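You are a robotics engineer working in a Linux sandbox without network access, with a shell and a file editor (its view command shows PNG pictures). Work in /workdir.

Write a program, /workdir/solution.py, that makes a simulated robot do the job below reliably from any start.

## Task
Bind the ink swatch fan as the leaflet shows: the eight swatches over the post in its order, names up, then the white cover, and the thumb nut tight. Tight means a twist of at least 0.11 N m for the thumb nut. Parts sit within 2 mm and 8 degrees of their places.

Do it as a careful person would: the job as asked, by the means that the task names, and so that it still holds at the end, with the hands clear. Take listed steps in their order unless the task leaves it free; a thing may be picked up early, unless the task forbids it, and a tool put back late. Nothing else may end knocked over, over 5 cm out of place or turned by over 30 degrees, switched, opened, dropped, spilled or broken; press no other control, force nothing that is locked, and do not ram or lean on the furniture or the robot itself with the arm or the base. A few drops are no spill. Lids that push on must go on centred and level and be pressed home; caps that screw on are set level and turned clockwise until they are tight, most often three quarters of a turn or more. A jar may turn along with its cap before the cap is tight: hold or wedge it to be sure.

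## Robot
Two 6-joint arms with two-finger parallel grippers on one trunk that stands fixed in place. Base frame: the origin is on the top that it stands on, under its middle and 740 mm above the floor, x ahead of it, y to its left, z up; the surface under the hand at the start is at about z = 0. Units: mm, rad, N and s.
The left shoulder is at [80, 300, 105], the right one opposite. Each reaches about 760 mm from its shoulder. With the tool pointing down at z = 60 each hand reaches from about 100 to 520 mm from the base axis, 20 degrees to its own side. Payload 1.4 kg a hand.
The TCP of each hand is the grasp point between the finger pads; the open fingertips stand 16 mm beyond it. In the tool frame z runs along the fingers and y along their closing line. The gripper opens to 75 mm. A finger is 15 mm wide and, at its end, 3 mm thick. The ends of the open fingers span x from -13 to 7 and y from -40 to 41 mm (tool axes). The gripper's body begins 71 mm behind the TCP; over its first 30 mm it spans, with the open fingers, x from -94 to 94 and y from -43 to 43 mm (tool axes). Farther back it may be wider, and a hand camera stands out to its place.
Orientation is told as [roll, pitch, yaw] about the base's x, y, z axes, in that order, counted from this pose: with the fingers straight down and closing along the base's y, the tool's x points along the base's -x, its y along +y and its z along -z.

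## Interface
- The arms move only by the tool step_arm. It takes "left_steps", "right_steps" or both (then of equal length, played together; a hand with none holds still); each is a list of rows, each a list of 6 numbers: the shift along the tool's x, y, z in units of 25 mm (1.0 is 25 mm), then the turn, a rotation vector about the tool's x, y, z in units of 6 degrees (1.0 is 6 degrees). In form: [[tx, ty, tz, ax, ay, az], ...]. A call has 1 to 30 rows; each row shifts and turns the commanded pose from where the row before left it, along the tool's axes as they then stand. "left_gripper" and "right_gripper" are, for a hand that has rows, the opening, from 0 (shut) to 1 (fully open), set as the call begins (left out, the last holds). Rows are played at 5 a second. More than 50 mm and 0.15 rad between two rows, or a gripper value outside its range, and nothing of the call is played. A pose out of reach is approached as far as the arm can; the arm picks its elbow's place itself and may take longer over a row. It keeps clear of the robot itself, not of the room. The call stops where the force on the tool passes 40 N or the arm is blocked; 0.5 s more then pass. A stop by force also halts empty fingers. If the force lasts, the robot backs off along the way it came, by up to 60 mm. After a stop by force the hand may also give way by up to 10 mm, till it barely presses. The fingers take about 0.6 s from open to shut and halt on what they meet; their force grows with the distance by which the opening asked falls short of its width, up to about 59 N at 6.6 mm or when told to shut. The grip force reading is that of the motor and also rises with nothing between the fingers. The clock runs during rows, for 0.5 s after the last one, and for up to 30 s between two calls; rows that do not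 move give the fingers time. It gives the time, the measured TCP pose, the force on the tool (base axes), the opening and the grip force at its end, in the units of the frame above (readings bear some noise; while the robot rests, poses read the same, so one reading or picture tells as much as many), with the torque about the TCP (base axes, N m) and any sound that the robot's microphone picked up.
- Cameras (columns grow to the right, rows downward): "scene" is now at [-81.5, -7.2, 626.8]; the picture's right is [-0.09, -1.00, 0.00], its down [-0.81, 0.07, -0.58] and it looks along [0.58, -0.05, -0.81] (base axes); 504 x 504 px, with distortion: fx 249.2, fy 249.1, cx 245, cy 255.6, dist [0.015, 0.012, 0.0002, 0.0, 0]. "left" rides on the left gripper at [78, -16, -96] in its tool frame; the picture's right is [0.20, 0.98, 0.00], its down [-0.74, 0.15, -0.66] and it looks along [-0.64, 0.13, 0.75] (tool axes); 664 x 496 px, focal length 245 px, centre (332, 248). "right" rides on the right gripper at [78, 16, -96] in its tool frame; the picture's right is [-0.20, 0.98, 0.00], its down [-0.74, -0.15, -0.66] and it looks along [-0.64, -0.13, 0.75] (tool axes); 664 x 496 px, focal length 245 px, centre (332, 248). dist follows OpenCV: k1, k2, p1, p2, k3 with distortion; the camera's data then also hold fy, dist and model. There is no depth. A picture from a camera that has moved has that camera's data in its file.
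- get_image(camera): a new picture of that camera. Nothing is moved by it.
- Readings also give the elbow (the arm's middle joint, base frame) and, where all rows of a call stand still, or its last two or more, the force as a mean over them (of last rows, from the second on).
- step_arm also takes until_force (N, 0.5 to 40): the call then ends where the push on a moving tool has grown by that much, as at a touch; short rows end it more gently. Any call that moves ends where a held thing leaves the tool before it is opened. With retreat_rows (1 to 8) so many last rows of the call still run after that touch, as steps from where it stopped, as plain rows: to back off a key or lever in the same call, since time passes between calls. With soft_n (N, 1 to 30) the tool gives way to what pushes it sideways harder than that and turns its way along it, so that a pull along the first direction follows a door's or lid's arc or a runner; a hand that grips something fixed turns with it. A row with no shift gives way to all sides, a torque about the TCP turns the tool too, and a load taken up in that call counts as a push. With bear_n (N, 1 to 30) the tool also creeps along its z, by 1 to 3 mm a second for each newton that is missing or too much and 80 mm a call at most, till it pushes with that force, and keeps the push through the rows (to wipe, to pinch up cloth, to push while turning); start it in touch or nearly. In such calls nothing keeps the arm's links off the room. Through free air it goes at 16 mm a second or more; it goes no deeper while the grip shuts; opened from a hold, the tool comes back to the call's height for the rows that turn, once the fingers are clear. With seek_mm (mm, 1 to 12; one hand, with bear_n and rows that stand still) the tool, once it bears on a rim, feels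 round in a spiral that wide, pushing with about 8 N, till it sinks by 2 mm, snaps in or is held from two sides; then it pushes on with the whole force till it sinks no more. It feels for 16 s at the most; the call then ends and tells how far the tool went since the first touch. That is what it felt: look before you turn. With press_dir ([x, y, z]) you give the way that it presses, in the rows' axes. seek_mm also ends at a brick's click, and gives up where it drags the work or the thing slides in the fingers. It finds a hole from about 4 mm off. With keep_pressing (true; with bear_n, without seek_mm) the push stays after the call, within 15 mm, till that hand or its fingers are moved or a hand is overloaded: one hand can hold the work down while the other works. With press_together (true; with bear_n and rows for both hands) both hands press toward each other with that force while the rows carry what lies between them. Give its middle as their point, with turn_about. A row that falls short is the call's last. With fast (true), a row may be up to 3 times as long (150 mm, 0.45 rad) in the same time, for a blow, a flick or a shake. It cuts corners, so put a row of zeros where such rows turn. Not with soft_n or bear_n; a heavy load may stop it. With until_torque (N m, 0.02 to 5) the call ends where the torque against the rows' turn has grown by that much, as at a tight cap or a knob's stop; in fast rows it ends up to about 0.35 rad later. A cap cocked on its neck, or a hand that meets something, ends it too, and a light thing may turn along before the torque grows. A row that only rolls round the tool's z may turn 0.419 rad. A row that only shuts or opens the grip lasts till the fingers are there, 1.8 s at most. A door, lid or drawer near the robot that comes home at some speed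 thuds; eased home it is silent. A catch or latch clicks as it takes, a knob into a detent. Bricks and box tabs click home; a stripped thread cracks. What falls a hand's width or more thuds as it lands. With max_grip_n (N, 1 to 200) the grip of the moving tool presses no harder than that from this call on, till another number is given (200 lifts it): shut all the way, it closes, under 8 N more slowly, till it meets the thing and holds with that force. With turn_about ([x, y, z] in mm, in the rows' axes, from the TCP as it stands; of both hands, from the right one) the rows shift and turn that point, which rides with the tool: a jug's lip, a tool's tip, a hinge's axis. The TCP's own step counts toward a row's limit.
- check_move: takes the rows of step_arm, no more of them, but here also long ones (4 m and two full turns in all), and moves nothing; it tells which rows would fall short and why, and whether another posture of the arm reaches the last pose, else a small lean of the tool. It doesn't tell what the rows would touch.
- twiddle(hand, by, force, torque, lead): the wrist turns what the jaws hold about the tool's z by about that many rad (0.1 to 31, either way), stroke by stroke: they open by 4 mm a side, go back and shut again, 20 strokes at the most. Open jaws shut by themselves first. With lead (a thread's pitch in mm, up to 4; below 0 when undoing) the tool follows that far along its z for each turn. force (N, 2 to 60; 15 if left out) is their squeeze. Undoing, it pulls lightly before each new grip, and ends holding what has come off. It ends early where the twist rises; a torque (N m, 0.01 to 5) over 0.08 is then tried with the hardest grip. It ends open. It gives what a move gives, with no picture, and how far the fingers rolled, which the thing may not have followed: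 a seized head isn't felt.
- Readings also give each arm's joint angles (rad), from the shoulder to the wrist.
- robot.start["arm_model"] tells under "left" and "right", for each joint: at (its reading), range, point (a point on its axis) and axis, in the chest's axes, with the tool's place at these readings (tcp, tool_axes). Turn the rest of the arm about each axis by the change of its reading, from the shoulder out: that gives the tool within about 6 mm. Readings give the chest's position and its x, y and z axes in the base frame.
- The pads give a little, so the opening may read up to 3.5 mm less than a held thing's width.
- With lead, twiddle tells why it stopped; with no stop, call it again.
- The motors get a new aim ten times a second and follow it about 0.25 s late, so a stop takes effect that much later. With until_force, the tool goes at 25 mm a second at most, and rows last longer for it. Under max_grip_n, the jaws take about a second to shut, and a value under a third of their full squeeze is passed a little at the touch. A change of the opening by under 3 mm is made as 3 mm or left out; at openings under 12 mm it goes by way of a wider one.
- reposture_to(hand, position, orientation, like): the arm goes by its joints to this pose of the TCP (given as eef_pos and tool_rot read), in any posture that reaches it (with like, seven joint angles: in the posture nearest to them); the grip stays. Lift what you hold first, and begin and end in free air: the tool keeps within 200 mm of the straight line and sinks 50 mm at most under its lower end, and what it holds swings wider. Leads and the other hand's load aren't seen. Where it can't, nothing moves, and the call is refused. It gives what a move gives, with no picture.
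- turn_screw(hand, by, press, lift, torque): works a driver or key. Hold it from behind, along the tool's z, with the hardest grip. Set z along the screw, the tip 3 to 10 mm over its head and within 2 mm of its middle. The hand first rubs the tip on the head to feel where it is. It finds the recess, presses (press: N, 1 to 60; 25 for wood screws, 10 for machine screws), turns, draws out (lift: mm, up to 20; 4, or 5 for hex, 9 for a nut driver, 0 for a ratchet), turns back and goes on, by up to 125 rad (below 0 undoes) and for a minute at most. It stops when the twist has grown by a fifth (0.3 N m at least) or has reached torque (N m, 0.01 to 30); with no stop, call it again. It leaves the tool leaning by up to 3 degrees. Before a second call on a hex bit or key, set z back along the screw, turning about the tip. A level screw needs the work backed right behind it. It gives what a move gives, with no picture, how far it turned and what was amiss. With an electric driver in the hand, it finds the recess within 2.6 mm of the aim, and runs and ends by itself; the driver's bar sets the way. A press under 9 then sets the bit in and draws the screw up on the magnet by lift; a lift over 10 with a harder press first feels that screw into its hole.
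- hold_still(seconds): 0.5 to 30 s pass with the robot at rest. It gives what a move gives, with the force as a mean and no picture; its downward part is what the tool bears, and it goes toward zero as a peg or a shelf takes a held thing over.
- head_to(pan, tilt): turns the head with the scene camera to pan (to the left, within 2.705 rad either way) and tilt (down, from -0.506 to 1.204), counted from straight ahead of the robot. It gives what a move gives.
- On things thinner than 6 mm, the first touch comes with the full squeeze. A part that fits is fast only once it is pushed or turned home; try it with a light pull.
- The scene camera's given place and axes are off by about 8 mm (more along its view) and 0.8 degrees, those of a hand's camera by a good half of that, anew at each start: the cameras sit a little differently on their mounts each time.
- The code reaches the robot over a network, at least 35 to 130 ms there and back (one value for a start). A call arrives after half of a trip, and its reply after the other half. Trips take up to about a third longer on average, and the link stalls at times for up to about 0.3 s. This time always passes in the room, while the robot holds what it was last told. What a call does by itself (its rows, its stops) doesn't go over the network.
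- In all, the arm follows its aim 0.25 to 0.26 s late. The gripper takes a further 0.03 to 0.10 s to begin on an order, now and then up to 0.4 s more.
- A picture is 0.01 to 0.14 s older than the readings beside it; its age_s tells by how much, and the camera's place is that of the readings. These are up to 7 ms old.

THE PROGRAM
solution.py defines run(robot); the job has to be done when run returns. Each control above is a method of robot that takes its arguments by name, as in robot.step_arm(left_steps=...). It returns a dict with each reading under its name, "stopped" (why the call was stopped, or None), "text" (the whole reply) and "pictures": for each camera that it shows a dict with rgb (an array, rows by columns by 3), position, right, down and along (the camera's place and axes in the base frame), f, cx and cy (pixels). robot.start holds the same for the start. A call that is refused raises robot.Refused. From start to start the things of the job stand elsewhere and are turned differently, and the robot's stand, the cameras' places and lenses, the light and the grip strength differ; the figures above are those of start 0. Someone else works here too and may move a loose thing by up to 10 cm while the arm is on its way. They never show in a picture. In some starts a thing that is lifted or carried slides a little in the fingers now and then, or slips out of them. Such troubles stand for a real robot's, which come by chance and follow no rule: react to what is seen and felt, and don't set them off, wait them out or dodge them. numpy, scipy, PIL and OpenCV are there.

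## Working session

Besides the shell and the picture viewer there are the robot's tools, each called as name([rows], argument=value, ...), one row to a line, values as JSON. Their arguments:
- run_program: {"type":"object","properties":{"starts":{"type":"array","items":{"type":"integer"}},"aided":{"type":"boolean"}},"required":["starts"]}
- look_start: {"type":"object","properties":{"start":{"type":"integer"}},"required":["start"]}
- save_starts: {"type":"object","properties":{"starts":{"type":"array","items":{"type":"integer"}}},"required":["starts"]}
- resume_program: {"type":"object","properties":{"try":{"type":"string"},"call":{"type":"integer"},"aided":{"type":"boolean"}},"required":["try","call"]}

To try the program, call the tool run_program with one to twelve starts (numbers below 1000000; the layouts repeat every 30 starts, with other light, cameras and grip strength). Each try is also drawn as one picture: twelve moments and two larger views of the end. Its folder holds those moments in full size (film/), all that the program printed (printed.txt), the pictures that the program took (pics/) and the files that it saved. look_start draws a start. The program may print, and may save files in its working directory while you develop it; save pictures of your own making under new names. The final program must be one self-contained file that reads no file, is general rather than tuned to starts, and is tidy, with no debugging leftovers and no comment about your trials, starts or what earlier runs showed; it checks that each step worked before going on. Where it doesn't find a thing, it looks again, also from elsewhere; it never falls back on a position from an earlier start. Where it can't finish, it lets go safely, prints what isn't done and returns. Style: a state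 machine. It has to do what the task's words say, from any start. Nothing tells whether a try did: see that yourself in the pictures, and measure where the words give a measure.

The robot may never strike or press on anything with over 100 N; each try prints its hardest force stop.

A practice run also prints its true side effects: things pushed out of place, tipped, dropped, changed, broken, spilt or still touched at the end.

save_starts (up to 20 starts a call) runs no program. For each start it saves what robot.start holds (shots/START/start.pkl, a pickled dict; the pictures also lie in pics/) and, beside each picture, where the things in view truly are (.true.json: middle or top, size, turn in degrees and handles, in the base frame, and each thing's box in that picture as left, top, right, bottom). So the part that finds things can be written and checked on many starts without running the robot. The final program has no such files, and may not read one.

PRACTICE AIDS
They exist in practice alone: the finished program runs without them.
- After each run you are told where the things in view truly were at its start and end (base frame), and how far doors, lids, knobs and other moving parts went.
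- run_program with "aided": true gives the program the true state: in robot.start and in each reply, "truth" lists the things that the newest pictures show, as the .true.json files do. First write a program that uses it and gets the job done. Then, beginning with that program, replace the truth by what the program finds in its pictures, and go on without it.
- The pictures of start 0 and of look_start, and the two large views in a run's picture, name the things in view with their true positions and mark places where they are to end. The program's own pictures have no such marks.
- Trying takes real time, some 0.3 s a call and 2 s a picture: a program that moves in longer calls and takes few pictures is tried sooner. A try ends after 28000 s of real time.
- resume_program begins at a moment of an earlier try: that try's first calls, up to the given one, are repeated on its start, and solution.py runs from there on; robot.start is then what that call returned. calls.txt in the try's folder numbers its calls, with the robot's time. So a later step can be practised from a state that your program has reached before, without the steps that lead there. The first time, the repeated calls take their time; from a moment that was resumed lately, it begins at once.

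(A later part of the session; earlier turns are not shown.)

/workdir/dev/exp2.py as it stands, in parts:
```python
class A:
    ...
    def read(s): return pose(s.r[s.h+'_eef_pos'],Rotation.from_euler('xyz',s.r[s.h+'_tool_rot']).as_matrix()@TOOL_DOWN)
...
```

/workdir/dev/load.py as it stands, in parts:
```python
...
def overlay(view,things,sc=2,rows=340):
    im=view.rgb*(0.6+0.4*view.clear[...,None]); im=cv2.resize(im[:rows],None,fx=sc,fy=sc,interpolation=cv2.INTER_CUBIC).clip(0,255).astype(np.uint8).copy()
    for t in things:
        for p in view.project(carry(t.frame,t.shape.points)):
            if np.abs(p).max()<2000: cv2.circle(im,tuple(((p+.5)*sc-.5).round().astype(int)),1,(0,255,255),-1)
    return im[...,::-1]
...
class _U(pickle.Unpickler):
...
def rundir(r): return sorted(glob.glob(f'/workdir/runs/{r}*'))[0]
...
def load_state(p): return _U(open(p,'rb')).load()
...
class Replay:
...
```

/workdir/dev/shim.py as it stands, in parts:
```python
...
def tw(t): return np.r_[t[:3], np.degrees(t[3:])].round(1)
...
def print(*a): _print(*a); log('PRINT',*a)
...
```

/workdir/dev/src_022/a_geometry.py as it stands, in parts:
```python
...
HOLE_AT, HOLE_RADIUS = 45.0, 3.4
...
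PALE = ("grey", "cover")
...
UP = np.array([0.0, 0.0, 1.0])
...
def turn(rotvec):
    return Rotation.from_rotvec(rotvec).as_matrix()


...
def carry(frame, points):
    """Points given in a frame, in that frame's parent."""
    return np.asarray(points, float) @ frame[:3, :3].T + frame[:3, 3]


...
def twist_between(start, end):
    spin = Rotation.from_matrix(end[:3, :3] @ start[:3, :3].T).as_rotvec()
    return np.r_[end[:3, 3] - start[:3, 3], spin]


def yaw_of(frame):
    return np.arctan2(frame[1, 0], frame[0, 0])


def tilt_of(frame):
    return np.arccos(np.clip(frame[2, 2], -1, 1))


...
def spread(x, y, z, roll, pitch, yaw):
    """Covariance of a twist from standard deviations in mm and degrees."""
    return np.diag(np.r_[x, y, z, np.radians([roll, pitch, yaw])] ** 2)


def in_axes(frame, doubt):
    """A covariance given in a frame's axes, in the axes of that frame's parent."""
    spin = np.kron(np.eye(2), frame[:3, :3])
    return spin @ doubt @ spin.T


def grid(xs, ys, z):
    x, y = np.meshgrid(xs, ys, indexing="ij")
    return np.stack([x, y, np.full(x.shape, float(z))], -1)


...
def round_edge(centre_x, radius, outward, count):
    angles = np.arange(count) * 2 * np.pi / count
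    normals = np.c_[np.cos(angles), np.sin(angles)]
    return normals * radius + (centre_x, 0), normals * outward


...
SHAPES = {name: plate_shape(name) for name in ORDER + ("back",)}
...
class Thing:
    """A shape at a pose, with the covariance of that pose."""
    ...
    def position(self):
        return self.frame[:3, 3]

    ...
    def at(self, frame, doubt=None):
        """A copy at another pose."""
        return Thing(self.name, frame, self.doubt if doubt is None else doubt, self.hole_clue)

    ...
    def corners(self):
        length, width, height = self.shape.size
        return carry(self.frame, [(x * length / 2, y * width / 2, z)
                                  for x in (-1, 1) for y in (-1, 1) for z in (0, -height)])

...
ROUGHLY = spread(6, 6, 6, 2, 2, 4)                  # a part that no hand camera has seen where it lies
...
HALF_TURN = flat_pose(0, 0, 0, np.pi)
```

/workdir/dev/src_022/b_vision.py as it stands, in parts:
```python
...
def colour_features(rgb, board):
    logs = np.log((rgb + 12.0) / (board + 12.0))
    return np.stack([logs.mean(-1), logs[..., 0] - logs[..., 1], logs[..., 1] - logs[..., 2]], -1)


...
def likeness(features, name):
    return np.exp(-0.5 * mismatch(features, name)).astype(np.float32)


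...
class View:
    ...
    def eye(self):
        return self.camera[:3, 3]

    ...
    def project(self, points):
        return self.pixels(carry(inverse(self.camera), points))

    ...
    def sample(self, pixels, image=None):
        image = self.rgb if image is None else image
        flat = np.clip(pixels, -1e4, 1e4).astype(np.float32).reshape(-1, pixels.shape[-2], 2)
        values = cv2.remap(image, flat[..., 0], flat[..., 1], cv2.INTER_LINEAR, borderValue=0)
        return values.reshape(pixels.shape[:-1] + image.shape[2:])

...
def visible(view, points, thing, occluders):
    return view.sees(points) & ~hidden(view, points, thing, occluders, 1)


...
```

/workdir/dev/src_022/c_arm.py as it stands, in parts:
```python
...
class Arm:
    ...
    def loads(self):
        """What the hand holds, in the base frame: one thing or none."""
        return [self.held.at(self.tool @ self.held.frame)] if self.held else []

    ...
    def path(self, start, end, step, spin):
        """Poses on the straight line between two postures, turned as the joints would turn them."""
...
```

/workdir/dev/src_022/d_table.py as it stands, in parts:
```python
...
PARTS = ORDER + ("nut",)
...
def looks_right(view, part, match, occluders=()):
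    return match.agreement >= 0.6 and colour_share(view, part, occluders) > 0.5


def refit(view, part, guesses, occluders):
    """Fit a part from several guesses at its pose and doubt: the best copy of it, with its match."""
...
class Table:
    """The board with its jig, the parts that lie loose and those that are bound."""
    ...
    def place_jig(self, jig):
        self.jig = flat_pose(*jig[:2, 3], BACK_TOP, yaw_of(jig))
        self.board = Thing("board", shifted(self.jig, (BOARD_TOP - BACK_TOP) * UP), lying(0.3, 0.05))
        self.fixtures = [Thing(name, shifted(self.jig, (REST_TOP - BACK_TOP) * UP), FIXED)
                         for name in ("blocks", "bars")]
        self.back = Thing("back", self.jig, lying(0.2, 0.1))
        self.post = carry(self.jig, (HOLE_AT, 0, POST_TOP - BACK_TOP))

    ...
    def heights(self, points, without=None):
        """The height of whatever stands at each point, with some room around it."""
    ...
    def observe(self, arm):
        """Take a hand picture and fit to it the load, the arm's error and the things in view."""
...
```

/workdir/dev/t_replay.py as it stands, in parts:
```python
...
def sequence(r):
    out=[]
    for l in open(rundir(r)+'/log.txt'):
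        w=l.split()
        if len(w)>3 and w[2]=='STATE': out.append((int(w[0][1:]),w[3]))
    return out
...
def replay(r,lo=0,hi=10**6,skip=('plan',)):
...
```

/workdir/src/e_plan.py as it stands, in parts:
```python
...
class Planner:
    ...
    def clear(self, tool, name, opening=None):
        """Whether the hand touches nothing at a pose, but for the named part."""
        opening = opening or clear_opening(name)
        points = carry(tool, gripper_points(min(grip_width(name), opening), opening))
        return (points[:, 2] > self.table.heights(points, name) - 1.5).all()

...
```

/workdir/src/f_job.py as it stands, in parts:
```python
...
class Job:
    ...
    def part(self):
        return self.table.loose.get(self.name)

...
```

View /workdir/view/t.png

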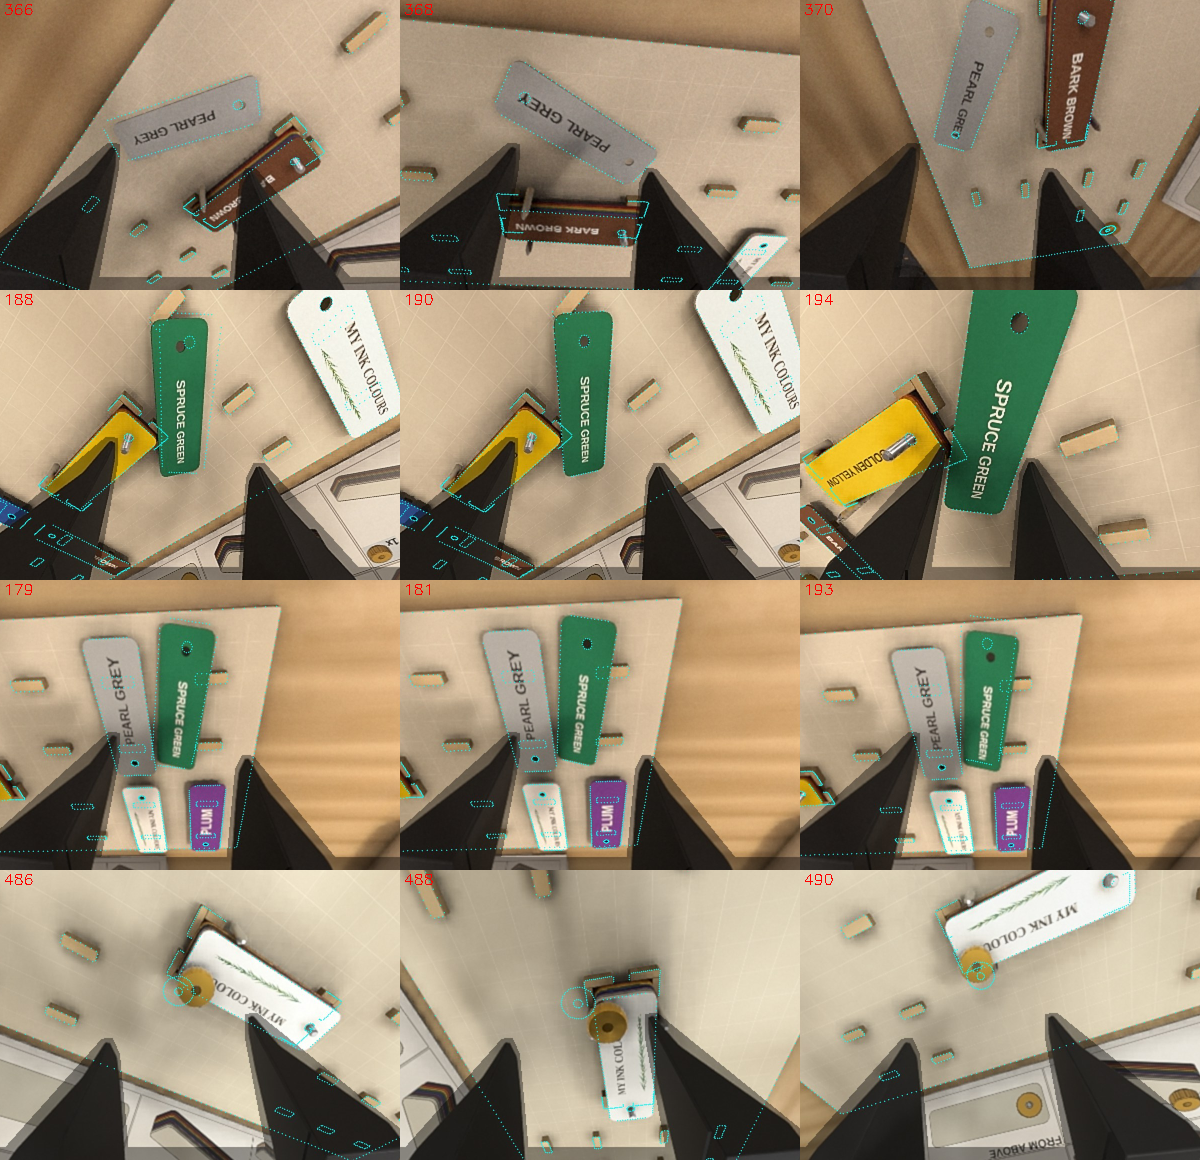

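```bash
cd /workdir && ls dev | tr '\n' ' '; echo; f=$(grep -l "def shove" dev/src_*/e_plan.py | tail -1); echo $f; sed -n '/def shove/,$p' $f; sed -n '/def shove/,/def lay_out/p' $(dirname $f)/f_job.py; grep -h -A3 " shove " runs/01*/log.txt | grep -v STATE | cut -c1-150 | head -20; cat dev/t_multi.py | head -30; cat dev/t_dump.py
```

```text
build.sh cams.pkl cases col.pkl dump.py e_drag.py e_drop.py e_res.py ed.py ed1.py exp2.py exp_head.py f.sh fix.pkl fix2.pkl kin.py load.py m1.py m2.py m3.py m4.py m5.py m6.py m7.py mont.py o1.txt o2.txt o3.txt p.sh q.sh reach.py shim.py src_017 src_019 src_021 src_022 stats_017_start1,017_start.pkl stats_017_start8,017_start.pkl t_bias.py t_calls.py t_col.py t_dump.py t_geo.py t_hole.py t_lag.py t_multi.py t_nut.py t_obs.py t_plan.py t_replay.py t_scene.py t_show.py t_slip.py t_smoke.py t_survey.py t_tips.py t_tips2.py t_tips3.py tile.py truefit.py vis.py x1.py x2.py x20.py x21.py x22.py x23.py x3.py x4.py x5.py x6.py x7.py x8.py x9.py x_head.py x_self.py z.py 

exec(open('/workdir/dev/load.py').read())
import io
def cases(r):
    for n,state,b in pickle.load(open(f'/workdir/dev/cases/{r}.pkl','rb')):
        table,arm=_U(io.BytesIO(b)).load(); arm.robot=Replay(r,n); yield n,state,table,arm
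def rank(m): return (m[0]+2*m[2])/max(m[1]+2*m[3],80)
if __name__=='__main__':
  for r in sys.argv[1].split(','):
    for n,state,table,arm in cases(r):
        view=arm.view(); doubt=arm.error.advance(arm.joints); view.carrier=arm.tool
        view.balance(table.board,table.solids()+arm.loads)
        if arm.held and not arm.held.leans:
            close,tool=view.with_fingers(),view.carrier; res=[]
            for along,reach in((0,5),(-2.5,2),(2.5,2)):
                load=arm.held.at(tool@pinched(arm.held)@pose((along,0,0)),in_axes(tool,IN_HAND)); close.carrier=tool
                m=fit_outlines(close,FIXED,[load],reach)[1][load.name]
                e=find_edges(close,load,1.5,()); rs=edge_terms(close,load,e)[0]; bore=((np.abs(rs)<0.7)&~load.shape.rim[e[0][e[3]]]).sum()
                res.append((m[0],bore,carry(inverse(tool)@load.frame,(HOLE_AT*(load.name!='nut'),0,0))))
            b=max(res,key=lambda x:x[0]+x[1]); d=b[2]-res[0][2]
            print('L',r[9:],n,state,load.name,[(int(x[0]),int(x[1])) for x in res],d.round(1),'BIG' if np.linalg.norm(d)>0.8 else '')
            table.fit_load(arm,view)
        occ=table.solids()+arm.loads; tool=arm.tool; fits=[]
        for s in (0*SURPRISE,SURPRISE):
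            f=Sighting(view,tool,doubt,s,table,occ); fits.append((np.sum([NO_MATCH,*f.matches.values()],0),f.carrier,f.share))
        old=fits[0] if fits[0][2]>0.8 else max(fits,key=lambda f:f[2])
        for d in (-5,5):
            view.carrier=shifted(fits[0][1],d*table.jig[:3,0])
            th=[t.at(t.frame) for t in f.things if t.doubt is not ROUGHLY and not t.leans]
            th=[{x.name:x for x in table.landmarks()}[t.name].at({x.name:x for x in table.landmarks()}[t.name].frame) for t in th]
            _,m=fit_outlines(view,doubt+SURPRISE,th,3,occ,tool); fits.append((np.sum([NO_MATCH,*m.values()],0),view.carrier,0))
# dumps the inputs of every observe call of some runs
exec(open('/workdir/dev/t_replay.py').read().split("if __name__")[0])
import io
class _P(pickle.Pickler):
    def persistent_id(s,o):
        if isinstance(o,Tape): return 'REC'
        if isinstance(o,(type,np.ndarray)):
            for k,v in globals().items():
                if v is o and (isinstance(o,np.ndarray) or o.__module__=='__main__'): return k
        for k,v in SHAPES.items():
            if v is o: return 'S:'+k
_obs=Table.observe
def observe(self,arm):
    b=io.BytesIO(); _P(b).dump((self,arm)); CASES.append((TAPE.n+1,STATE[0],b.getvalue())); return _obs(self,arm)
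Table.observe=observe
_step=Job.step; STATE=[0]
def step(self,state): STATE[0]=state.__name__; return _step(self,state)
Job.step=step
os.makedirs('/workdir/dev/cases',exist_ok=True)
for r in sys.argv[1].split(','):
    CASES=[]
    for _ in replay(r,skip=('plan','survey','search')): pass
    pickle.dump(CASES,open(f'/workdir/dev/cases/{r}.pkl','wb')); print(r,len(CASES),flush=True)dirname: missing operand
Try 'dirname --help' for more information.
sed: can't read /f_job.py: No such file or directory
```

```bash
cd /workdir && cat dev/t_replay.py; cat dev/x5.py; ls dev/cases
```

```text
# replays every state of a run against its recorded replies; usage: t_replay.py run... 
exec(open('/workdir/dev/load.py').read())
class Diverged(Exception): pass
class Tape:
    class Refused(Exception): pass
    def __init__(s,r,n): s.r,s.n=r,n; s.calls,s.files=run_pictures(r)
    def __getattr__(s,name):
        def f(**kw):
            if s.n>=len(s.calls) or s.calls[s.n][0]!=name: raise Diverged(f'{s.n}: {name}')
            s.n+=1
            if name=='get_image':
                if kw['camera'] not in s.calls[s.n-1][2]['pictures']: raise Diverged(f'{s.n}: camera')
                return Replay(s.r,s.n).get_image(**kw)
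            return s.calls[s.n-1][2]
        return f
def upgrade(j):
    if not j.table: return
    t=j.table
    if not hasattr(t,'fixtures'): t.place_jig(t.jig)
    if j.grasp and not hasattr(j.grasp,'play'): j.grasp.play=14.0
    for th in [t.back,t.nut,*t.bound,*t.loose.values()]+[a.held for a in j.arms]:
        if th is not None and 'hole_known' in th.__dict__: th.hole_clue=1.0*th.__dict__.pop('hole_known')
    if not hasattr(j.planner,'setbacks'): j.planner.setbacks=collections.Counter()
    if j.grasp and not hasattr(j.grasp,'key'): j.grasp.key=0
def sequence(r):
    out=[]
    for l in open(rundir(r)+'/log.txt'):
        w=l.split()
        if len(w)>3 and w[2]=='STATE': out.append((int(w[0][1:]),w[3]))
    return out
TAPE=None; OUT=[]
def log(*a): OUT.append((TAPE.n if TAPE else 0,)+a)
def replay(r,lo=0,hi=10**6,skip=('plan',)):
    global TAPE
    seq=sequence(r)
    for k,(n,name) in enumerate(seq):
        if not lo<=n<=hi or name in skip: continue
        j=load_state(f'{rundir(r)}/s/{n:03d}_{name}.pkl'); upgrade(j)
        TAPE=j.robot=Tape(r,n)
        for a in j.arms: a.robot=TAPE
        OUT.clear()
        try: nxt=j.step(getattr(j,name)); got=(TAPE.n,nxt.__name__ if nxt else None)
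        except Diverged as e: got=('diverged',str(e))
        want=seq[k+1] if k+1<len(seq) else None
        yield n,name,j,got,want
if __name__=='__main__':
    stats=[]
    _lr=looks_right
    def looks_right(view,part,match,occluders=()):
        ok=_lr(view,part,match,occluders); caller=sys._getframe(1).f_code.co_name
        stats.append((caller,part.name,match.agreement,colour_share(view,part,occluders),ok,TAPE.r,TAPE.n)); return ok
    _rf=Table.read_face
    for r in sys.argv[1].split(','):
        for n,name,j,got,want in replay(r,*map(int,sys.argv[2:])):
            if got!=want and want: print(r,n,name,j.name,'got',got,'want',want,[o for o in OUT if o[1] in('refit','accept','brass')][-3:],flush=True)
    pickle.dump(stats,open(f'/workdir/dev/stats_{sys.argv[1][:20]}.pkl','wb'))
exec(open('/workdir/dev/t_multi.py').read().split("if __name__")[0])
for r in sys.argv[1].split(','):
    FIX={f[5]:f for f in pickle.load(open(rundir(r)+'/log.pkl','rb'))[2]}
    t0=time.time(); N=0; sh=[]
    for n,state,table,arm in cases(r):
        table.place_jig(table.jig); N+=1
        held=arm.held and arm.held.frame.copy()
        v=table.observe(arm); d=v.debug
        diff=carry(v.carrier,TIP)-carry(nudge(arm.read_pose,FIX[n][2]),TIP); s=d['total'][0]/max(d['total'][1],80); sh.append(s)
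        if (np.linalg.norm(diff)>1.3 and state in('thread','lower','regrip','confirm')) or s<0.62 or (arm.held and 'load' not in v.seen): print(r[9:],n,state,diff.round(1),line(v)[:110],getattr(v,'load_match',''),flush=True)
    print(r,N,round(time.time()-t0),'share',np.percentile(sh,[5,25,50,75]))
019_start0.pkl
019_start10.pkl
019_start11.pkl
019_start12.pkl
019_start13.pkl
019_start14.pkl
019_start15.pkl
019_start16.pkl
019_start17.pkl
019_start19.pkl
019_start7.pkl
019_start9.pkl
021_start0.pkl
021_start16.pkl
021_start20.pkl
021_start21.pkl
021_start22.pkl
021_start23.pkl
021_start24.pkl
021_start25.pkl
021_start26.pkl
021_start27.pkl
021_start28.pkl
021_start9.pkl
```

```bash
cd /workdir && cat > dev/t_drops.py <<'E'
# dumps the observations that follow each lost part
exec(open('/workdir/dev/t_dump.py').read().split("os.makedirs")[0])
OUTC=[]
for r in sys.argv[2:]:
    seq=sequence(r)
    for k,(n,name) in enumerate(seq):
        if name!='recover': continue
        j=load_state(f'{rundir(r)}/s/{n:03d}_{name}.pkl')
        if not j.arm.held or j.table.nut or seq[k+1][1] not in('locate','confirm'): continue
        load=j.arm.loads[0]
        end=next((i for i in range(k+1,len(seq)) if seq[i][1] in('plan','regrip','give_up','recover')),len(seq)-1)
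        je=load_state(f'{rundir(r)}/s/{seq[end][0]:03d}_{seq[end][1]}.pkl')
        final=je.table.loose.get(load.name) if seq[end][1]=='plan' and je.name==load.name else None
        CASES=[]
        for _ in replay(r,n,min(seq[end][0]-1,n+30),skip=('plan','pick','thread','lay_out','lower','recover')): pass
        OUTC.append(dict(run=r,n=n,name=load.name,drop=load.frame,final=None if final is None else final.frame,cases=CASES[:8],end=seq[end][1],bound=je.name!=load.name))
        print(r,n,load.name,len(CASES),seq[end][1],None if final is None else tw(twist_between(load.frame,final.frame)).round(),'tilt',None if final is None else round(np.degrees(tilt_of(final.frame))),flush=True)
pickle.dump(OUTC,open(f'/workdir/dev/cases/drops_{sys.argv[1]}.pkl','wb'))
E
(python3 dev/t_drops.py a 022_start{1,2,3,4,5,6} 019_start{0,7,9,10,11,12,13,14,15,16,17,19} > dev/o1.txt 2>&1 &  python3 dev/t_drops.py b 022_start{8,11,15,18,23,29} 021_start{0,9,16,20,21,22,23,24,25,26,27,28} > dev/o2.txt 2>&1; wait); cat dev/o1.txt dev/o2.txt | tr -s ' ' | sed 's/_start/s/;s/\[ /[/' | cut -c1-90
```

```text
022s1 24 red 1 plan [-14. 15. -48. -2. -11. 1.] tilt 12
022s1 37 red 1 plan [-1. 0. 1. -1. -1. -1.] tilt 12
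022s1 92 orange 1 plan [15. 14. -46. -2. -4. -17.] tilt 4
022s1 130 yellow 1 plan [18. -18. -51. -13. 1. 8.] tilt 13
022s1 181 green 1 plan [2. 33. -50. 0. 0. 12.] tilt 0
022s1 232 blue 1 plan [3. -14. -59. -0. 0. -11.] tilt 0
022s1 299 purple 1 plan [-1. 1. -15. -0. -0. -1.] tilt 0
022s1 378 brown 1 plan [-21. -5. -57. -0. -0. 1.] tilt 0
022s1 422 grey 1 plan [-2. 14. -50. 7. -9. -8.] tilt 0
022s1 463 cover 1 plan None tilt None
022s1 479 nut 11 plan [16. -37. -53. -1. -0. 136.] tilt 0
022s2 28 red 1 plan None tilt None
022s2 41 orange 1 plan [-4. -1. -24. 0. -0. -0.] tilt 0
022s2 91 yellow 1 plan [-2. 0. -24. 0. -0. -0.] tilt 0
022s2 143 green 1 plan [-1. 32. -51. 1. 8. 11.] tilt 8
022s2 197 blue 1 plan [1. -17. -53. -12. -2. -12.] tilt 12
022s2 263 purple 1 plan [1. -0. -54. -1. -1. 0.] tilt 0
022s2 301 brown 4 plan [-0. -16. -26. 2. -26. 1.] tilt 24
022s2 359 grey 12 give_up None tilt None
022s3 24 red 4 plan [-11. -4. -38. 1. -1. 19.] tilt 2
022s3 81 orange 1 plan [2. -1. -13. -0. -0. -0.] tilt 0
022s3 132 yellow 1 plan [0. -2. -14. -1. -1. 1.] tilt 0
022s3 183 green 1 plan None tilt None
022s3 214 blue 1 plan [-41. -0. -56. 0. 0. -0.] tilt 0
022s3 250 purple 1 plan [14. 27. -51. -10. -11. -6.] tilt 15
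022s3 301 brown 6 plan [-7. 5. -28. 11. 2. 1.] tilt 10
022s3 362 grey 12 recover None tilt None
022s4 24 red 4 plan [-3. -1. -32. 16. -1. 1.] tilt 15
022s4 70 orange 1 plan [6. 11. -50. -1. -11. 24.] tilt 10
022s4 138 yellow 1 plan [1. -2. -14. -1. -0. 1.] tilt 0
022s4 188 green 1 plan None tilt None
022s4 219 blue 8 plan [3. -2. -18. 12. -4. -2.] tilt 12
022s4 287 purple 1 plan [-2. 1. -7. -0. 0. -0.] tilt 0
022s4 321 brown 1 plan [-2. -0. -24. -0. 0. 0.] tilt 0
022s4 374 grey 12 plan [6. 2. -10. 6. -18. -2.] tilt 19
022s4 479 cover 1 plan [8. 25. -53. 7. 4. 12.] tilt 8
022s5 24 red 1 plan [4. 19. -60. 1. 0. 11.] tilt 0
022s5 59 orange 1 plan [-1. 1. -25. -0. -0. -0.] tilt 0
022s5 113 yellow 1 plan [-8. -23. -39. -4. -5. 0.] tilt 2
022s5 166 green 1 plan [3. 2. -13. -0. 0. -0.] tilt 0
022s5 204 blue 1 plan [-2. -16. -51. -13. -2. -13.] tilt 12
022s5 259 purple 1 plan [3. 13. -48. 1. 1. -2.] tilt 0
022s5 311 brown 1 plan [-4. -1. -22. -0. -0. 0.] tilt 0
022s5 331 brown 21 give_up None tilt None
022s6 27 red 1 plan None tilt None
022s6 44 orange 3 plan [9. 10. -53. -8. -1. 6.] tilt 0
022s6 117 yellow 1 plan [-13. 4. -48. -3. -8. 18.] tilt 9
022s6 153 green 1 plan None tilt None
022s6 183 blue 1 plan [-1. 1. -15. -1. -1. 0.] tilt 0
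022s6 221 purple 1 plan [8. 17. -49. 8. -0. 11.] tilt 8
022s6 288 brown 1 plan [-15. 0. -59. -0. 0. 9.] tilt 0
022s6 340 grey 2 plan [-0. -0. -14. -1. -1. 0.] tilt 0
022s6 379 cover 12 give_up None tilt None
019s0 20 red 1 plan [-2. 1. -24. -0. -0. -0.] tilt 0
019s9 175 blue 4 plan [-43. 31. -59. 0. 0. 1.] tilt 0
019s11 56 orange 1 plan [-27. 4. -59. 1. -0. -0.] tilt 0
019s13 291 cover 1 plan [-2. 31. -49. -1. -1. 14.] tilt 0
022s8 23 red 1 plan [-8. 9. -48. -1. -1. 5.] tilt 0
022s8 59 orange 1 plan [-1. 1. -22. 1. -0. 1.] tilt 0
022s8 120 yellow 1 plan [5. 2. -7. 1. 0. 0.] tilt 0
022s8 157 green 1 plan [2. 31. -48. -0. -0. 10.] tilt 0
022s8 210 blue 1 plan [7. 6. -17. -0. 0. 1.] tilt 0
022s8 246 purple 1 plan [10. 19. -60. 0. -0. 12.] tilt 0
022s8 284 brown 1 plan None tilt None
022s8 299 grey 1 plan [1. 13. -51. 8. -7. 11.] tilt 5
022s8 337 cover 9 recover None tilt None
022s11 22 red 1 plan [-0. 1. -24. -0. -0. -0.] tilt 0
022s11 61 orange 1 plan [10. 23. -49. -12. -8. -27.] tilt 14
022s11 129 yellow 6 plan [-20. 1. -59. -0. -0. 8.] tilt 0
022s11 181 green 1 plan [21. 41. -58. -10. 17. 30.] tilt 18
022s11 196 green 1 plan [-0. 0. 1. 1. -1. -1.] tilt 19
022s11 211 green 1 plan [-0. 0. 0. 1. -1. 1.] tilt 18
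022s15 24 red 1 plan [-12. 19. -49. 0. 1. 12.] tilt 0
022s15 77 orange 1 plan None tilt None
022s15 93 yellow 1 plan [8. -24. -39. -3. 1. -4.] tilt 0
022s15 141 green 1 plan [-1. -2. -16. -0. -0. 1.] tilt 0
022s15 201 blue 1 plan [-21. 1. -58. 0. -0. 0.] tilt 0
022s15 253 purple 13 plan [-2. -2. -25. 11. -0. -2.] tilt 10
022s15 400 brown 1 plan None tilt None
022s15 415 grey 2 plan [0. 4. -58. 0. 0. -1.] tilt 0
022s15 472 cover 12 give_up None tilt None
022s18 27 red 1 plan None tilt None
022s18 45 orange 1 plan [3. -5. -22. 0. 0. 2.] tilt 0
022s18 98 yellow 4 plan [-34. 3. -36. -14. -24. 5.] tilt 29
022s18 155 green 1 plan [-12. 54. -54. -16. 4. 28.] tilt 15
022s18 262 blue 1 plan None tilt None
022s18 342 brown 1 plan [11. -12. -46. 0. -0. 7.] tilt 0
022s18 395 grey 1 plan [0. 10. -51. -1. -1. 6.] tilt 0
022s18 447 cover 1 plan [-3. 1. -23. -0. -1. -0.] tilt 0
022s23 24 red 4 plan [-13. 15. -47. 1. 0. 24.] tilt 0
022s23 49 red 1 plan [10. -0. -23. 1. 1. -5.] tilt 0
022s23 85 orange 1 plan [12. 6. -50. 1. 6. 15.] tilt 7
022s23 138 yellow 1 plan [20. -25. -50. -3. -6. 1.] tilt 6
022s23 172 green 1 plan [1. 5. -53. 13. -1. 3.] tilt 13
022s29 83 orange 1 plan [8. 3. -51. 12. -16. 11.] tilt 20
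022s29 165 yellow 1 plan [-0. -1. -25. -0. -0. -1.] tilt 0
022s29 208 green 1 plan [-5. 6. -36. 3. 2. 0.] tilt 0
022s29 245 blue 4 plan [-4. -39. -36. 24. 15. -20.] tilt 29
022s29 307 purple 1 plan [0. -2. -16. -0. -0. -0.] tilt 0
022s29 344 brown 1 plan [5. -14. -35. 23. -10. 9.] tilt 27
022s29 381 grey 1 plan [3. 3. -48. 3. 2. 14.] tilt 0
022s29 439 cover 1 plan None tilt None
022s29 454 nut 1 regrip None tilt None
021s0 169 purple 1 plan [138. 43. -26. -5. 28. 16.] tilt 11
021s20 59 orange 1 plan [-20. -9. -50. -0. -7. 16.] tilt 7
021s20 210 purple 1 plan [-0. -4. -25. -0. -0. 1.] tilt 0
021s22 213 brown 4 plan [-23. 0. -37. -15. -12. 10.] tilt 19
021s23 56 orange 2 plan None tilt None
021s25 173 purple 1 plan [-20. 7. -55. -0. 0. 3.] tilt 0
021s28 41 orange 1 plan [1. 17. -45. -0. -1. 12.] tilt 0
021s28 272 cover 1 plan [6. 25. -45. -0. -1. 11.] tilt 0
```

```bash
cd /workdir && cat > dev/x24.py <<'E'
exec(open('/workdir/dev/load.py').read())
import io
FOOT=grid(np.linspace(-0.48,0.48,13),np.linspace(-0.46,0.46,5),0).reshape(-1,3)
def resting(self,name,middle,yaws,reach=70,step=10.0):
    size=np.array(SHAPES[name].size); foot=FOOT*size
    centres=grid(*(np.arange(at-reach,at+reach+1,step) for at in middle[:2]),0).reshape(-1,3)
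    frames=[]
    for yaw in yaws:
        spin=turn(yaw*UP)
        h=self.heights((centres[:,None]+foot@spin.T).reshape(-1,3),name).reshape(len(centres),1,-1)
        slopes=np.zeros((len(centres),1,3))
        for s in (0.3,0.1,0.03):
            trials=slopes+s*grid(*[np.arange(-2,3)]*2,0).reshape(-1,3)*(0.7,1.4,0)
            lift=(h-trials@foot.T).max(2)+2*(trials**2).sum(2)
            slopes=np.take_along_axis(trials,lift.argmin(1)[:,None,None],1)
        z=(h-slopes@foot.T).max(2)[:,0]+size[2]
        tilts=turn(np.cross(np.arctan(slopes[:,0]),UP))
        f=np.tile(np.eye(4),(len(centres),1,1)); f[:,:3,:3]=spin@tilts; f[:,:3,3]=centres+z[:,None]*UP
        frames.append(f)
    return np.vstack(frames)
LAM=float(os.environ.get('LAM',1))
def rate(view,part,frames,blur=1.5):
    shape=part.shape; rim=np.flatnonzero(shape.rim)[::3]
    feats=cv2.GaussianBlur(colour_features(view.rgb,view.board_colour),(0,0),blur).astype(np.float32)
    out=[]
    for d in (-5,5):
        pts=(shape.points[rim]+d*shape.normals[rim])@frames[:,:3,:3].transpose(0,2,1)+frames[:,None,:3,3]
        px=view.project(pts); out.append((view.sample(px,feats),view.sample(px,view.clear)))
    (a,ca),(b,cb)=out
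    la,lb=likeness(a,part.name),likeness(b,part.name)
    return (ca*la-0.8*cb*lb+LAM*ca*cb*la*np.minimum(np.linalg.norm(a-b,axis=2)/0.2,1)).mean(1)
def candidates(table,view,part,K=4):
    yaws=yaw_of(part.frame)+np.radians([0] if part.name=='nut' else np.arange(-45,46,7.5))
    frames=resting(table,part.name,part.position,yaws)
    sc=rate(view,part,frames); res=[]
    for k in range(K):
        i=sc.argmax(); res.append((frames[i],sc[i]))
        ends=frames[:,:3,3]+50*frames[:,:3,0]; ends2=frames[:,:3,3]-50*frames[:,:3,0]
        sc[(np.linalg.norm(ends-ends[i],axis=1)<15)&(np.linalg.norm(ends2-ends2[i],axis=1)<15)]=-9
    return res
def drops():
    for f in sorted(glob.glob('/workdir/dev/cases/drops_*.pkl')): yield from pickle.load(open(f,'rb'))
def load_case(d,c):
    n,state,b=c
    table,arm=_U(io.BytesIO(b)).load(); arm.robot=Replay(d['run'],n); table.place_jig(table.jig); table.loose.pop(d['name'],None)
    return n,state,table,arm
def err(a,b):
    t=Thing('red',a,0); return min(np.abs(t.corners()-t.at(f).corners()).max() for f in (b,b@HALF_TURN))
if __name__=='__main__':
  ims=[]
  for k,d in enumerate(drops()):
    if k%2!=int(sys.argv[1]) or d['bound']: continue
    hard=len(d['cases'])>1 or d['name'] in PALE
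    if not hard: continue
    for c in d['cases'][:3]:
        n,state,table,arm=load_case(d,c)
        view=table.observe(arm); part=Thing(d['name'],d['drop'],ROUGHLY,1.0)
        t0=time.time(); cand=candidates(table,view,part); t1=time.time()
        fits=[refit(view,part,[(f,in_axes(f,spread(4,4,4,10,5,4)))],()) for f,s in cand]
        b=max(range(len(fits)),key=lambda i:fits[i][1].hits)
        e=None if d['final'] is None else round(err(fits[b][0].frame,d['final']))
        print(d['run'],n,d['name'],state,'err',e,' '.join(f"{s:.2f}:{m.hits}/{m.count}{'*' if looks_right(view,p,m) else ''}" for (f,s),(p,m) in zip(cand,fits)),round(t1-t0,1),round(time.time()-t1,1),flush=True)
        cv2.imwrite(f"/workdir/view/c_{d['run']}_{n}.jpg",overlay(view,[fits[b][0]]))
E
(python3 dev/x24.py 0 > dev/o1.txt 2>&1 & python3 dev/x24.py 1 > dev/o2.txt 2>&1; wait); cat dev/o1.txt dev/o2.txt | sed 's/_start/s/' | sort
```

```text
019s13 298 cover locate err 1 1.67:109/110* 1.17:64/110 1.15:57/110 0.90:51/91 0.2 0.3
019s9 179 blue confirm err 1 1.34:99/99* 1.19:69/100 1.03:58/105 0.90:99/99* 0.3 0.3
019s9 182 blue confirm err 3 1.05:81/89* 0.97:70/89* 0.81:81/89* 0.78:48/89 0.3 0.3
019s9 184 blue confirm err 1 1.18:98/102* 1.02:98/102* 0.93:97/102* 0.91:97/102* 0.3 0.3
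021s22 217 brown confirm err 2 1.13:85/87* 0.89:49/92 0.84:84/87* 0.82:40/94 0.2 0.3
021s22 219 brown confirm err 3 1.53:100/110* 1.27:100/110* 1.26:68/110 1.22:100/110* 0.3 0.3
021s22 221 brown confirm err 2 1.71:97/104* 1.16:66/110 1.08:96/104* 1.06:60/101 0.3 0.3
021s28 279 cover locate err 1 1.30:110/110* 1.29:110/110* 1.18:67/106 1.13:58/110 0.2 0.3
022s1 429 grey locate err 1 1.10:103/110* 0.86:58/108 0.84:103/110* 0.80:101/110* 0.2 0.3
022s1 486 nut locate err 56 1.39:46/62* 1.08:40/62* 0.57:47/62* 0.15:51/62* 0.0 0.2
022s1 488 nut locate err 62 1.63:35/62 0.78:34/62 0.47:35/62 0.33:28/62 0.0 0.2
022s1 490 nut locate err 55 1.05:54/62* 0.68:57/62* 0.66:49/62* 0.16:54/62* 0.0 0.2
022s11 136 yellow search err 27 0.11:22/67 0.09:16/45 0.08:25/75 0.07:19/47 0.3 0.3
022s11 138 yellow search err 1 0.03:18/82 0.03:17/91 0.03:20/20 0.02:8/30 0.3 0.2
022s11 140 yellow search err 3 0.43:75/76* 0.32:46/83 0.28:44/88 0.27:75/76* 0.3 0.3
022s15 257 purple confirm err 1 0.99:104/110* 0.83:62/110 0.69:60/110 0.65:96/110* 0.3 0.3
022s15 259 purple confirm err 1 0.94:74/81* 0.73:56/105 0.71:63/100 0.70:83/86* 0.3 0.3
022s15 261 purple confirm err 2 1.42:98/110* 1.10:60/110 0.98:102/110* 0.91:47/97 0.3 0.3
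022s15 422 grey locate err 1 1.38:100/110* 0.88:75/110 0.86:68/110 0.84:99/110* 0.2 0.3
022s15 424 grey locate err 3 1.28:109/110* 0.86:109/110* 0.79:68/110 0.79:74/107 0.2 0.3
022s15 476 cover confirm err None 1.05:110/110* 0.84:77/110* 0.74:60/110 0.67:110/110* 0.2 0.3
022s15 478 cover confirm err None 0.86:89/89* 0.74:67/98 0.74:80/81* 0.69:88/89* 0.2 0.3
022s15 480 cover confirm err None 1.52:100/110* 1.14:73/110 1.03:58/110 0.96:55/97 0.2 0.3
022s18 102 yellow confirm err 1 0.98:87/87* 0.73:55/99 0.72:61/92 0.70:58/82 0.3 0.2
022s18 105 yellow confirm err 1 1.18:95/97* 1.03:69/103* 0.84:62/98* 0.84:96/97* 0.3 0.3
022s18 107 yellow confirm err 1 1.29:109/110* 0.97:110/110* 0.96:51/105 0.94:109/110* 0.3 0.3
022s18 402 grey locate err 1 1.50:109/110* 1.16:82/110* 1.08:51/110 1.07:70/110* 0.3 0.3
022s18 454 cover locate err 1 1.83:109/110* 1.30:73/110 1.19:60/110 1.09:61/97 0.2 0.3
022s2 305 brown confirm err 1 1.47:109/110* 1.32:68/110 1.17:108/110* 1.04:59/110 0.2 0.3
022s2 307 brown confirm err 1 1.12:95/97* 0.83:95/97* 0.78:58/95* 0.77:60/97 0.2 0.5
022s2 309 brown confirm err 4 1.63:107/110* 1.26:75/110* 1.25:107/110* 1.08:58/110 0.5 0.3
022s2 366 grey locate err None 1.26:101/108* 0.91:68/110 0.82:68/102 0.78:58/110 0.3 0.3
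022s2 368 grey locate err None 1.22:96/105* 0.83:62/87 0.81:70/110 0.75:96/105* 0.2 0.3
022s2 370 grey locate err None 1.36:103/110* 0.96:59/105 0.95:68/110 0.80:49/82 0.2 0.3
022s23 28 red confirm err 1 1.01:62/100* 0.99:85/100* 0.85:89/100* 0.83:88/100* 0.3 0.3
022s23 30 red confirm err 2 1.65:94/110* 1.01:102/110* 0.97:65/107 0.84:72/106 0.3 0.2
022s23 32 red confirm err 2 1.28:84/110* 1.19:85/110* 1.00:92/110* 0.99:53/110 0.3 0.2
022s29 249 blue confirm err 8 0.45:79/99* 0.37:43/94 0.31:42/90 0.31:57/80 0.2 0.2
022s29 251 blue confirm err 1 1.02:74/105* 0.78:60/106 0.76:91/105* 0.68:78/106* 0.2 0.2
022s29 253 blue confirm err 7 0.93:90/110* 0.69:90/110* 0.67:69/110 0.57:45/110 0.2 0.2
022s29 389 grey locate err 0 1.08:110/110* 0.97:72/110 0.72:25/102 0.67:32/101 0.3 0.3
022s3 28 red confirm err 3 0.99:64/95* 0.78:51/94 0.70:81/94* 0.65:45/93 0.3 0.2
022s3 30 red confirm err 4 1.48:99/110* 1.00:56/110 0.91:94/110* 0.90:65/110 0.3 0.3
022s3 305 brown confirm err 1 0.88:77/89* 0.88:47/86 0.75:46/104 0.65:77/89* 0.3 0.3
022s3 307 brown confirm err 1 1.33:81/83* 0.98:59/97 0.97:65/95 0.88:44/91 0.2 0.3
022s3 309 brown confirm err 3 1.53:97/110* 1.12:55/110 1.11:98/110* 1.06:56/97 0.2 0.3
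022s3 32 red confirm err 1 1.49:100/110* 1.28:98/110* 1.18:56/110 0.99:57/98 0.3 0.3
022s3 366 grey confirm err None 0.91:92/110* 0.74:60/110 0.60:53/110 0.57:64/110 0.2 0.3
022s3 368 grey confirm err None 1.04:78/82* 0.84:59/84 0.74:46/103 0.73:61/100 0.2 0.3
022s3 370 grey confirm err None 1.37:103/110* 1.09:54/110 0.94:64/110 0.86:61/110 0.2 0.3
022s4 223 blue confirm err 7 1.02:83/110* 0.98:66/110* 0.89:58/110 0.73:44/110 0.3 0.3
022s4 225 blue confirm err 6 1.01:80/84* 0.86:55/97 0.84:46/85 0.83:47/93 0.3 0.3
022s4 228 blue confirm err 5 1.37:99/110* 1.18:76/110 1.10:97/110* 1.09:66/110* 0.3 0.3
022s4 28 red confirm err 2 0.70:69/110* 0.68:93/110* 0.54:47/110 0.50:46/110 0.3 0.3
022s4 30 red confirm err 14 0.98:71/95* 0.81:48/85 0.81:71/95* 0.73:39/107 0.4 0.3
022s4 33 red confirm err 11 1.39:82/110* 0.93:82/110* 0.92:60/110 0.90:67/110 0.3 0.3
022s4 378 grey confirm err 5 0.66:94/110* 0.55:95/110* 0.49:56/110 0.45:49/110 0.2 0.3
022s4 380 grey confirm err 6 0.92:80/81* 0.65:64/94 0.65:55/95 0.55:49/94 0.3 0.3
022s4 383 grey confirm err 6 1.28:99/110* 0.87:61/110 0.86:99/110* 0.84:65/110 0.2 0.2
022s4 486 cover locate err 0 1.36:100/110* 1.23:62/101 1.19:99/110* 1.05:55/95 0.2 0.3
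022s5 335 brown confirm err None 1.00:71/110* 0.86:102/110* 0.84:56/110 0.70:54/110 0.2 0.3
022s5 337 brown confirm err None 0.90:82/83* 0.90:82/83* 0.88:83/83* 0.86:61/96 0.3 0.3
022s5 339 brown confirm err None 1.44:102/110* 1.16:67/98 1.09:102/110* 1.02:48/98 0.2 0.3
022s6 347 grey locate err 3 1.35:106/110* 0.79:58/110 0.77:71/103 0.69:105/110* 0.3 0.3
022s6 349 grey locate err 2 1.24:107/110* 0.73:54/110 0.69:35/108 0.66:107/110* 0.2 0.3
022s6 383 cover confirm err None 0.75:94/94* 0.69:44/91 0.62:66/93* 0.54:32/107 0.2 0.3
022s6 387 cover confirm err None 0.65:49/110 0.60:50/99 0.57:34/110 0.54:110/110* 0.3 0.5
022s6 391 cover confirm err None 0.92:58/98 0.78:68/70* 0.71:69/76* 0.68:103/110* 0.2 0.3
022s6 51 orange locate err 10 1.68:101/104* 1.25:65/110 0.97:99/104* 0.87:59/93 0.3 0.3
022s6 53 orange locate err 9 1.54:105/106* 1.09:65/100 0.98:104/106* 0.93:103/106* 0.3 0.3
022s6 55 orange locate err 11 1.69:110/110* 1.31:65/110 1.29:110/110* 0.90:65/110 0.3 0.3
022s8 307 grey locate err 1 1.24:104/110* 0.89:106/110* 0.86:71/110 0.80:58/110 0.3 0.3
022s8 341 cover confirm err None 1.16:94/110* 0.95:72/110 0.84:110/110* 0.67:60/110 0.2 0.3
022s8 343 cover confirm err None 1.04:81/82* 0.90:68/95* 0.81:62/95 0.68:57/97 0.2 0.3
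022s8 345 cover confirm err None 1.57:104/110* 1.31:75/110 1.16:61/110 1.00:61/91 0.2 0.3
```

```bash
cd /workdir && cat > dev/x25.py <<'E'
exec(open('/workdir/dev/x24.py').read().split("if __name__")[0])
def ev(view,plate,occluders):
    rings = np.pad([round_edge(0, radius, 1, 24)[0] for radius in (1.7, 5.5, 8)], ((0, 0), (0, 0), (0, 1)))
    shifts = np.arange(-12, 13, 1.5); out=[]
    for x in (HOLE_AT,-HOLE_AT):
        points = carry(plate.frame, rings.reshape(-1, 3) + np.outer(x + shifts, (1, 0, 0))[:, None])
        seen = visible(view, points, plate, occluders).all(1)
        features = view.features(points)
        contrast = np.linalg.norm(features - np.median(features[:, 24:], 1, keepdims=True), axis=2)
        clean = np.percentile(contrast[:, :24], 25, 1) - 1.5 * np.percentile(contrast[:, 24:], 90, 1)
        m=np.linalg.norm(features[:,:24].mean(1)-features[:,24:].mean(1),axis=1)
        c2=m-2*np.linalg.norm(features[:,24:].std(1),axis=1)
        out+= [clean[seen].max(initial=-9),c2[seen].max(initial=-9),seen.all()]
    return out
R=[]
_rf=Table.read_face
def rf(view,plate,occ):
    _rf(view,plate,occ)
    if plate.name in PALE or plate.name=='yellow': R.append((CUR,plate.name,plate.position[2],plate.hole_clue,*ev(view,plate,occ)))
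Table.read_face=staticmethod(rf)
for d in drops():
    if d['run']=='022_start2' and d['name']=='grey':
        for c in d['cases'][:3]:
            n,state,b=c; table,arm=_U(io.BytesIO(b)).load(); arm.robot=Replay(d['run'],n); CUR=n
            view=table.observe(arm); g=table.loose['grey']
            print(n,np.degrees(yaw_of(g.frame)),np.round(ev(view,g,()),2))
R.clear()
for f in sorted(glob.glob('dev/cases/0*.pkl'))[int(sys.argv[1])::2]:
    r=os.path.basename(f)[:-4]
    for n,state,b in pickle.load(open(f,'rb')):
        if state not in('lay_out','locate','pick'): continue
        table,arm=_U(io.BytesIO(b)).load(); arm.robot=Replay(r,n); table.place_jig(table.jig); CUR=(r,n)
        if PARTS[len(table.bound)] not in PALE or PARTS[len(table.bound)] not in table.loose: continue
        table.observe(arm)
pickle.dump(R,open(f'dev/hole{sys.argv[1]}.pkl','wb'))
E
(python3 dev/x25.py 0 & python3 dev/x25.py 1 >/dev/null; wait); python3 - <<'E'
import pickle,numpy as np
np.set_printoptions(suppress=True,precision=2,linewidth=200)
R=pickle.load(open('/workdir/dev/hole0.pkl','rb'))+pickle.load(open('/workdir/dev/hole1.pkl','rb'))
for name in('grey','cover'):
  for low in(True,False):
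    A=np.array([r[3:] for r in R if r[1]==name and (r[2]<16)==low],float)
    if not len(A): continue
    print(name,low,len(A))
    for lab,c,s in(('hole',1,3),('hole2',2,3),('none',4,6),('none2',5,6)):
        v=A[A[:,s]>0,c]; print('  ',lab,len(v),np.percentile(v,[0,2,10,50,90,98,100]) if len(v) else '')
E
```

```text
366 -118.25511184636748 [-0.08  0.09  0.    0.13  0.18  1.  ]
368 -118.30924160392621 [-0.09  0.1   1.    0.12  0.18  0.  ]
370 -118.35638786796801 [-0.08  0.13  1.    0.14  0.18  1.  ]
grey True 67
   hole 67 [-0.08 -0.07 -0.04  0.11  0.25  0.31  0.42]
   hole2 67 [-0.03 -0.01  0.1   0.24  0.37  0.55  0.61]
   none 58 [-0.25 -0.25 -0.2  -0.11 -0.05 -0.04 -0.02]
   none2 58 [-0.1  -0.1  -0.07  0.05  0.12  0.18  0.2 ]
grey False 51
   hole 51 [0.12 0.16 0.29 0.76 1.15 1.21 1.22]
   hole2 51 [0.41 0.43 0.56 0.86 1.26 1.41 1.42]
   none 39 [-0.25 -0.22 -0.16 -0.06 -0.04 -0.02 -0.02]
   none2 39 [-0.13 -0.12 -0.08  0.02  0.16  0.17  0.17]
cover False 87
   hole 77 [0.36 0.43 0.58 0.9  1.32 1.45 1.64]
   hole2 77 [0.51 0.58 0.79 1.43 1.81 1.92 1.95]
   none 52 [-0.27 -0.26 -0.24 -0.18 -0.12 -0.11 -0.1 ]
   none2 52 [-0.22 -0.22 -0.18 -0.13 -0.08 -0.07 -0.07]
```

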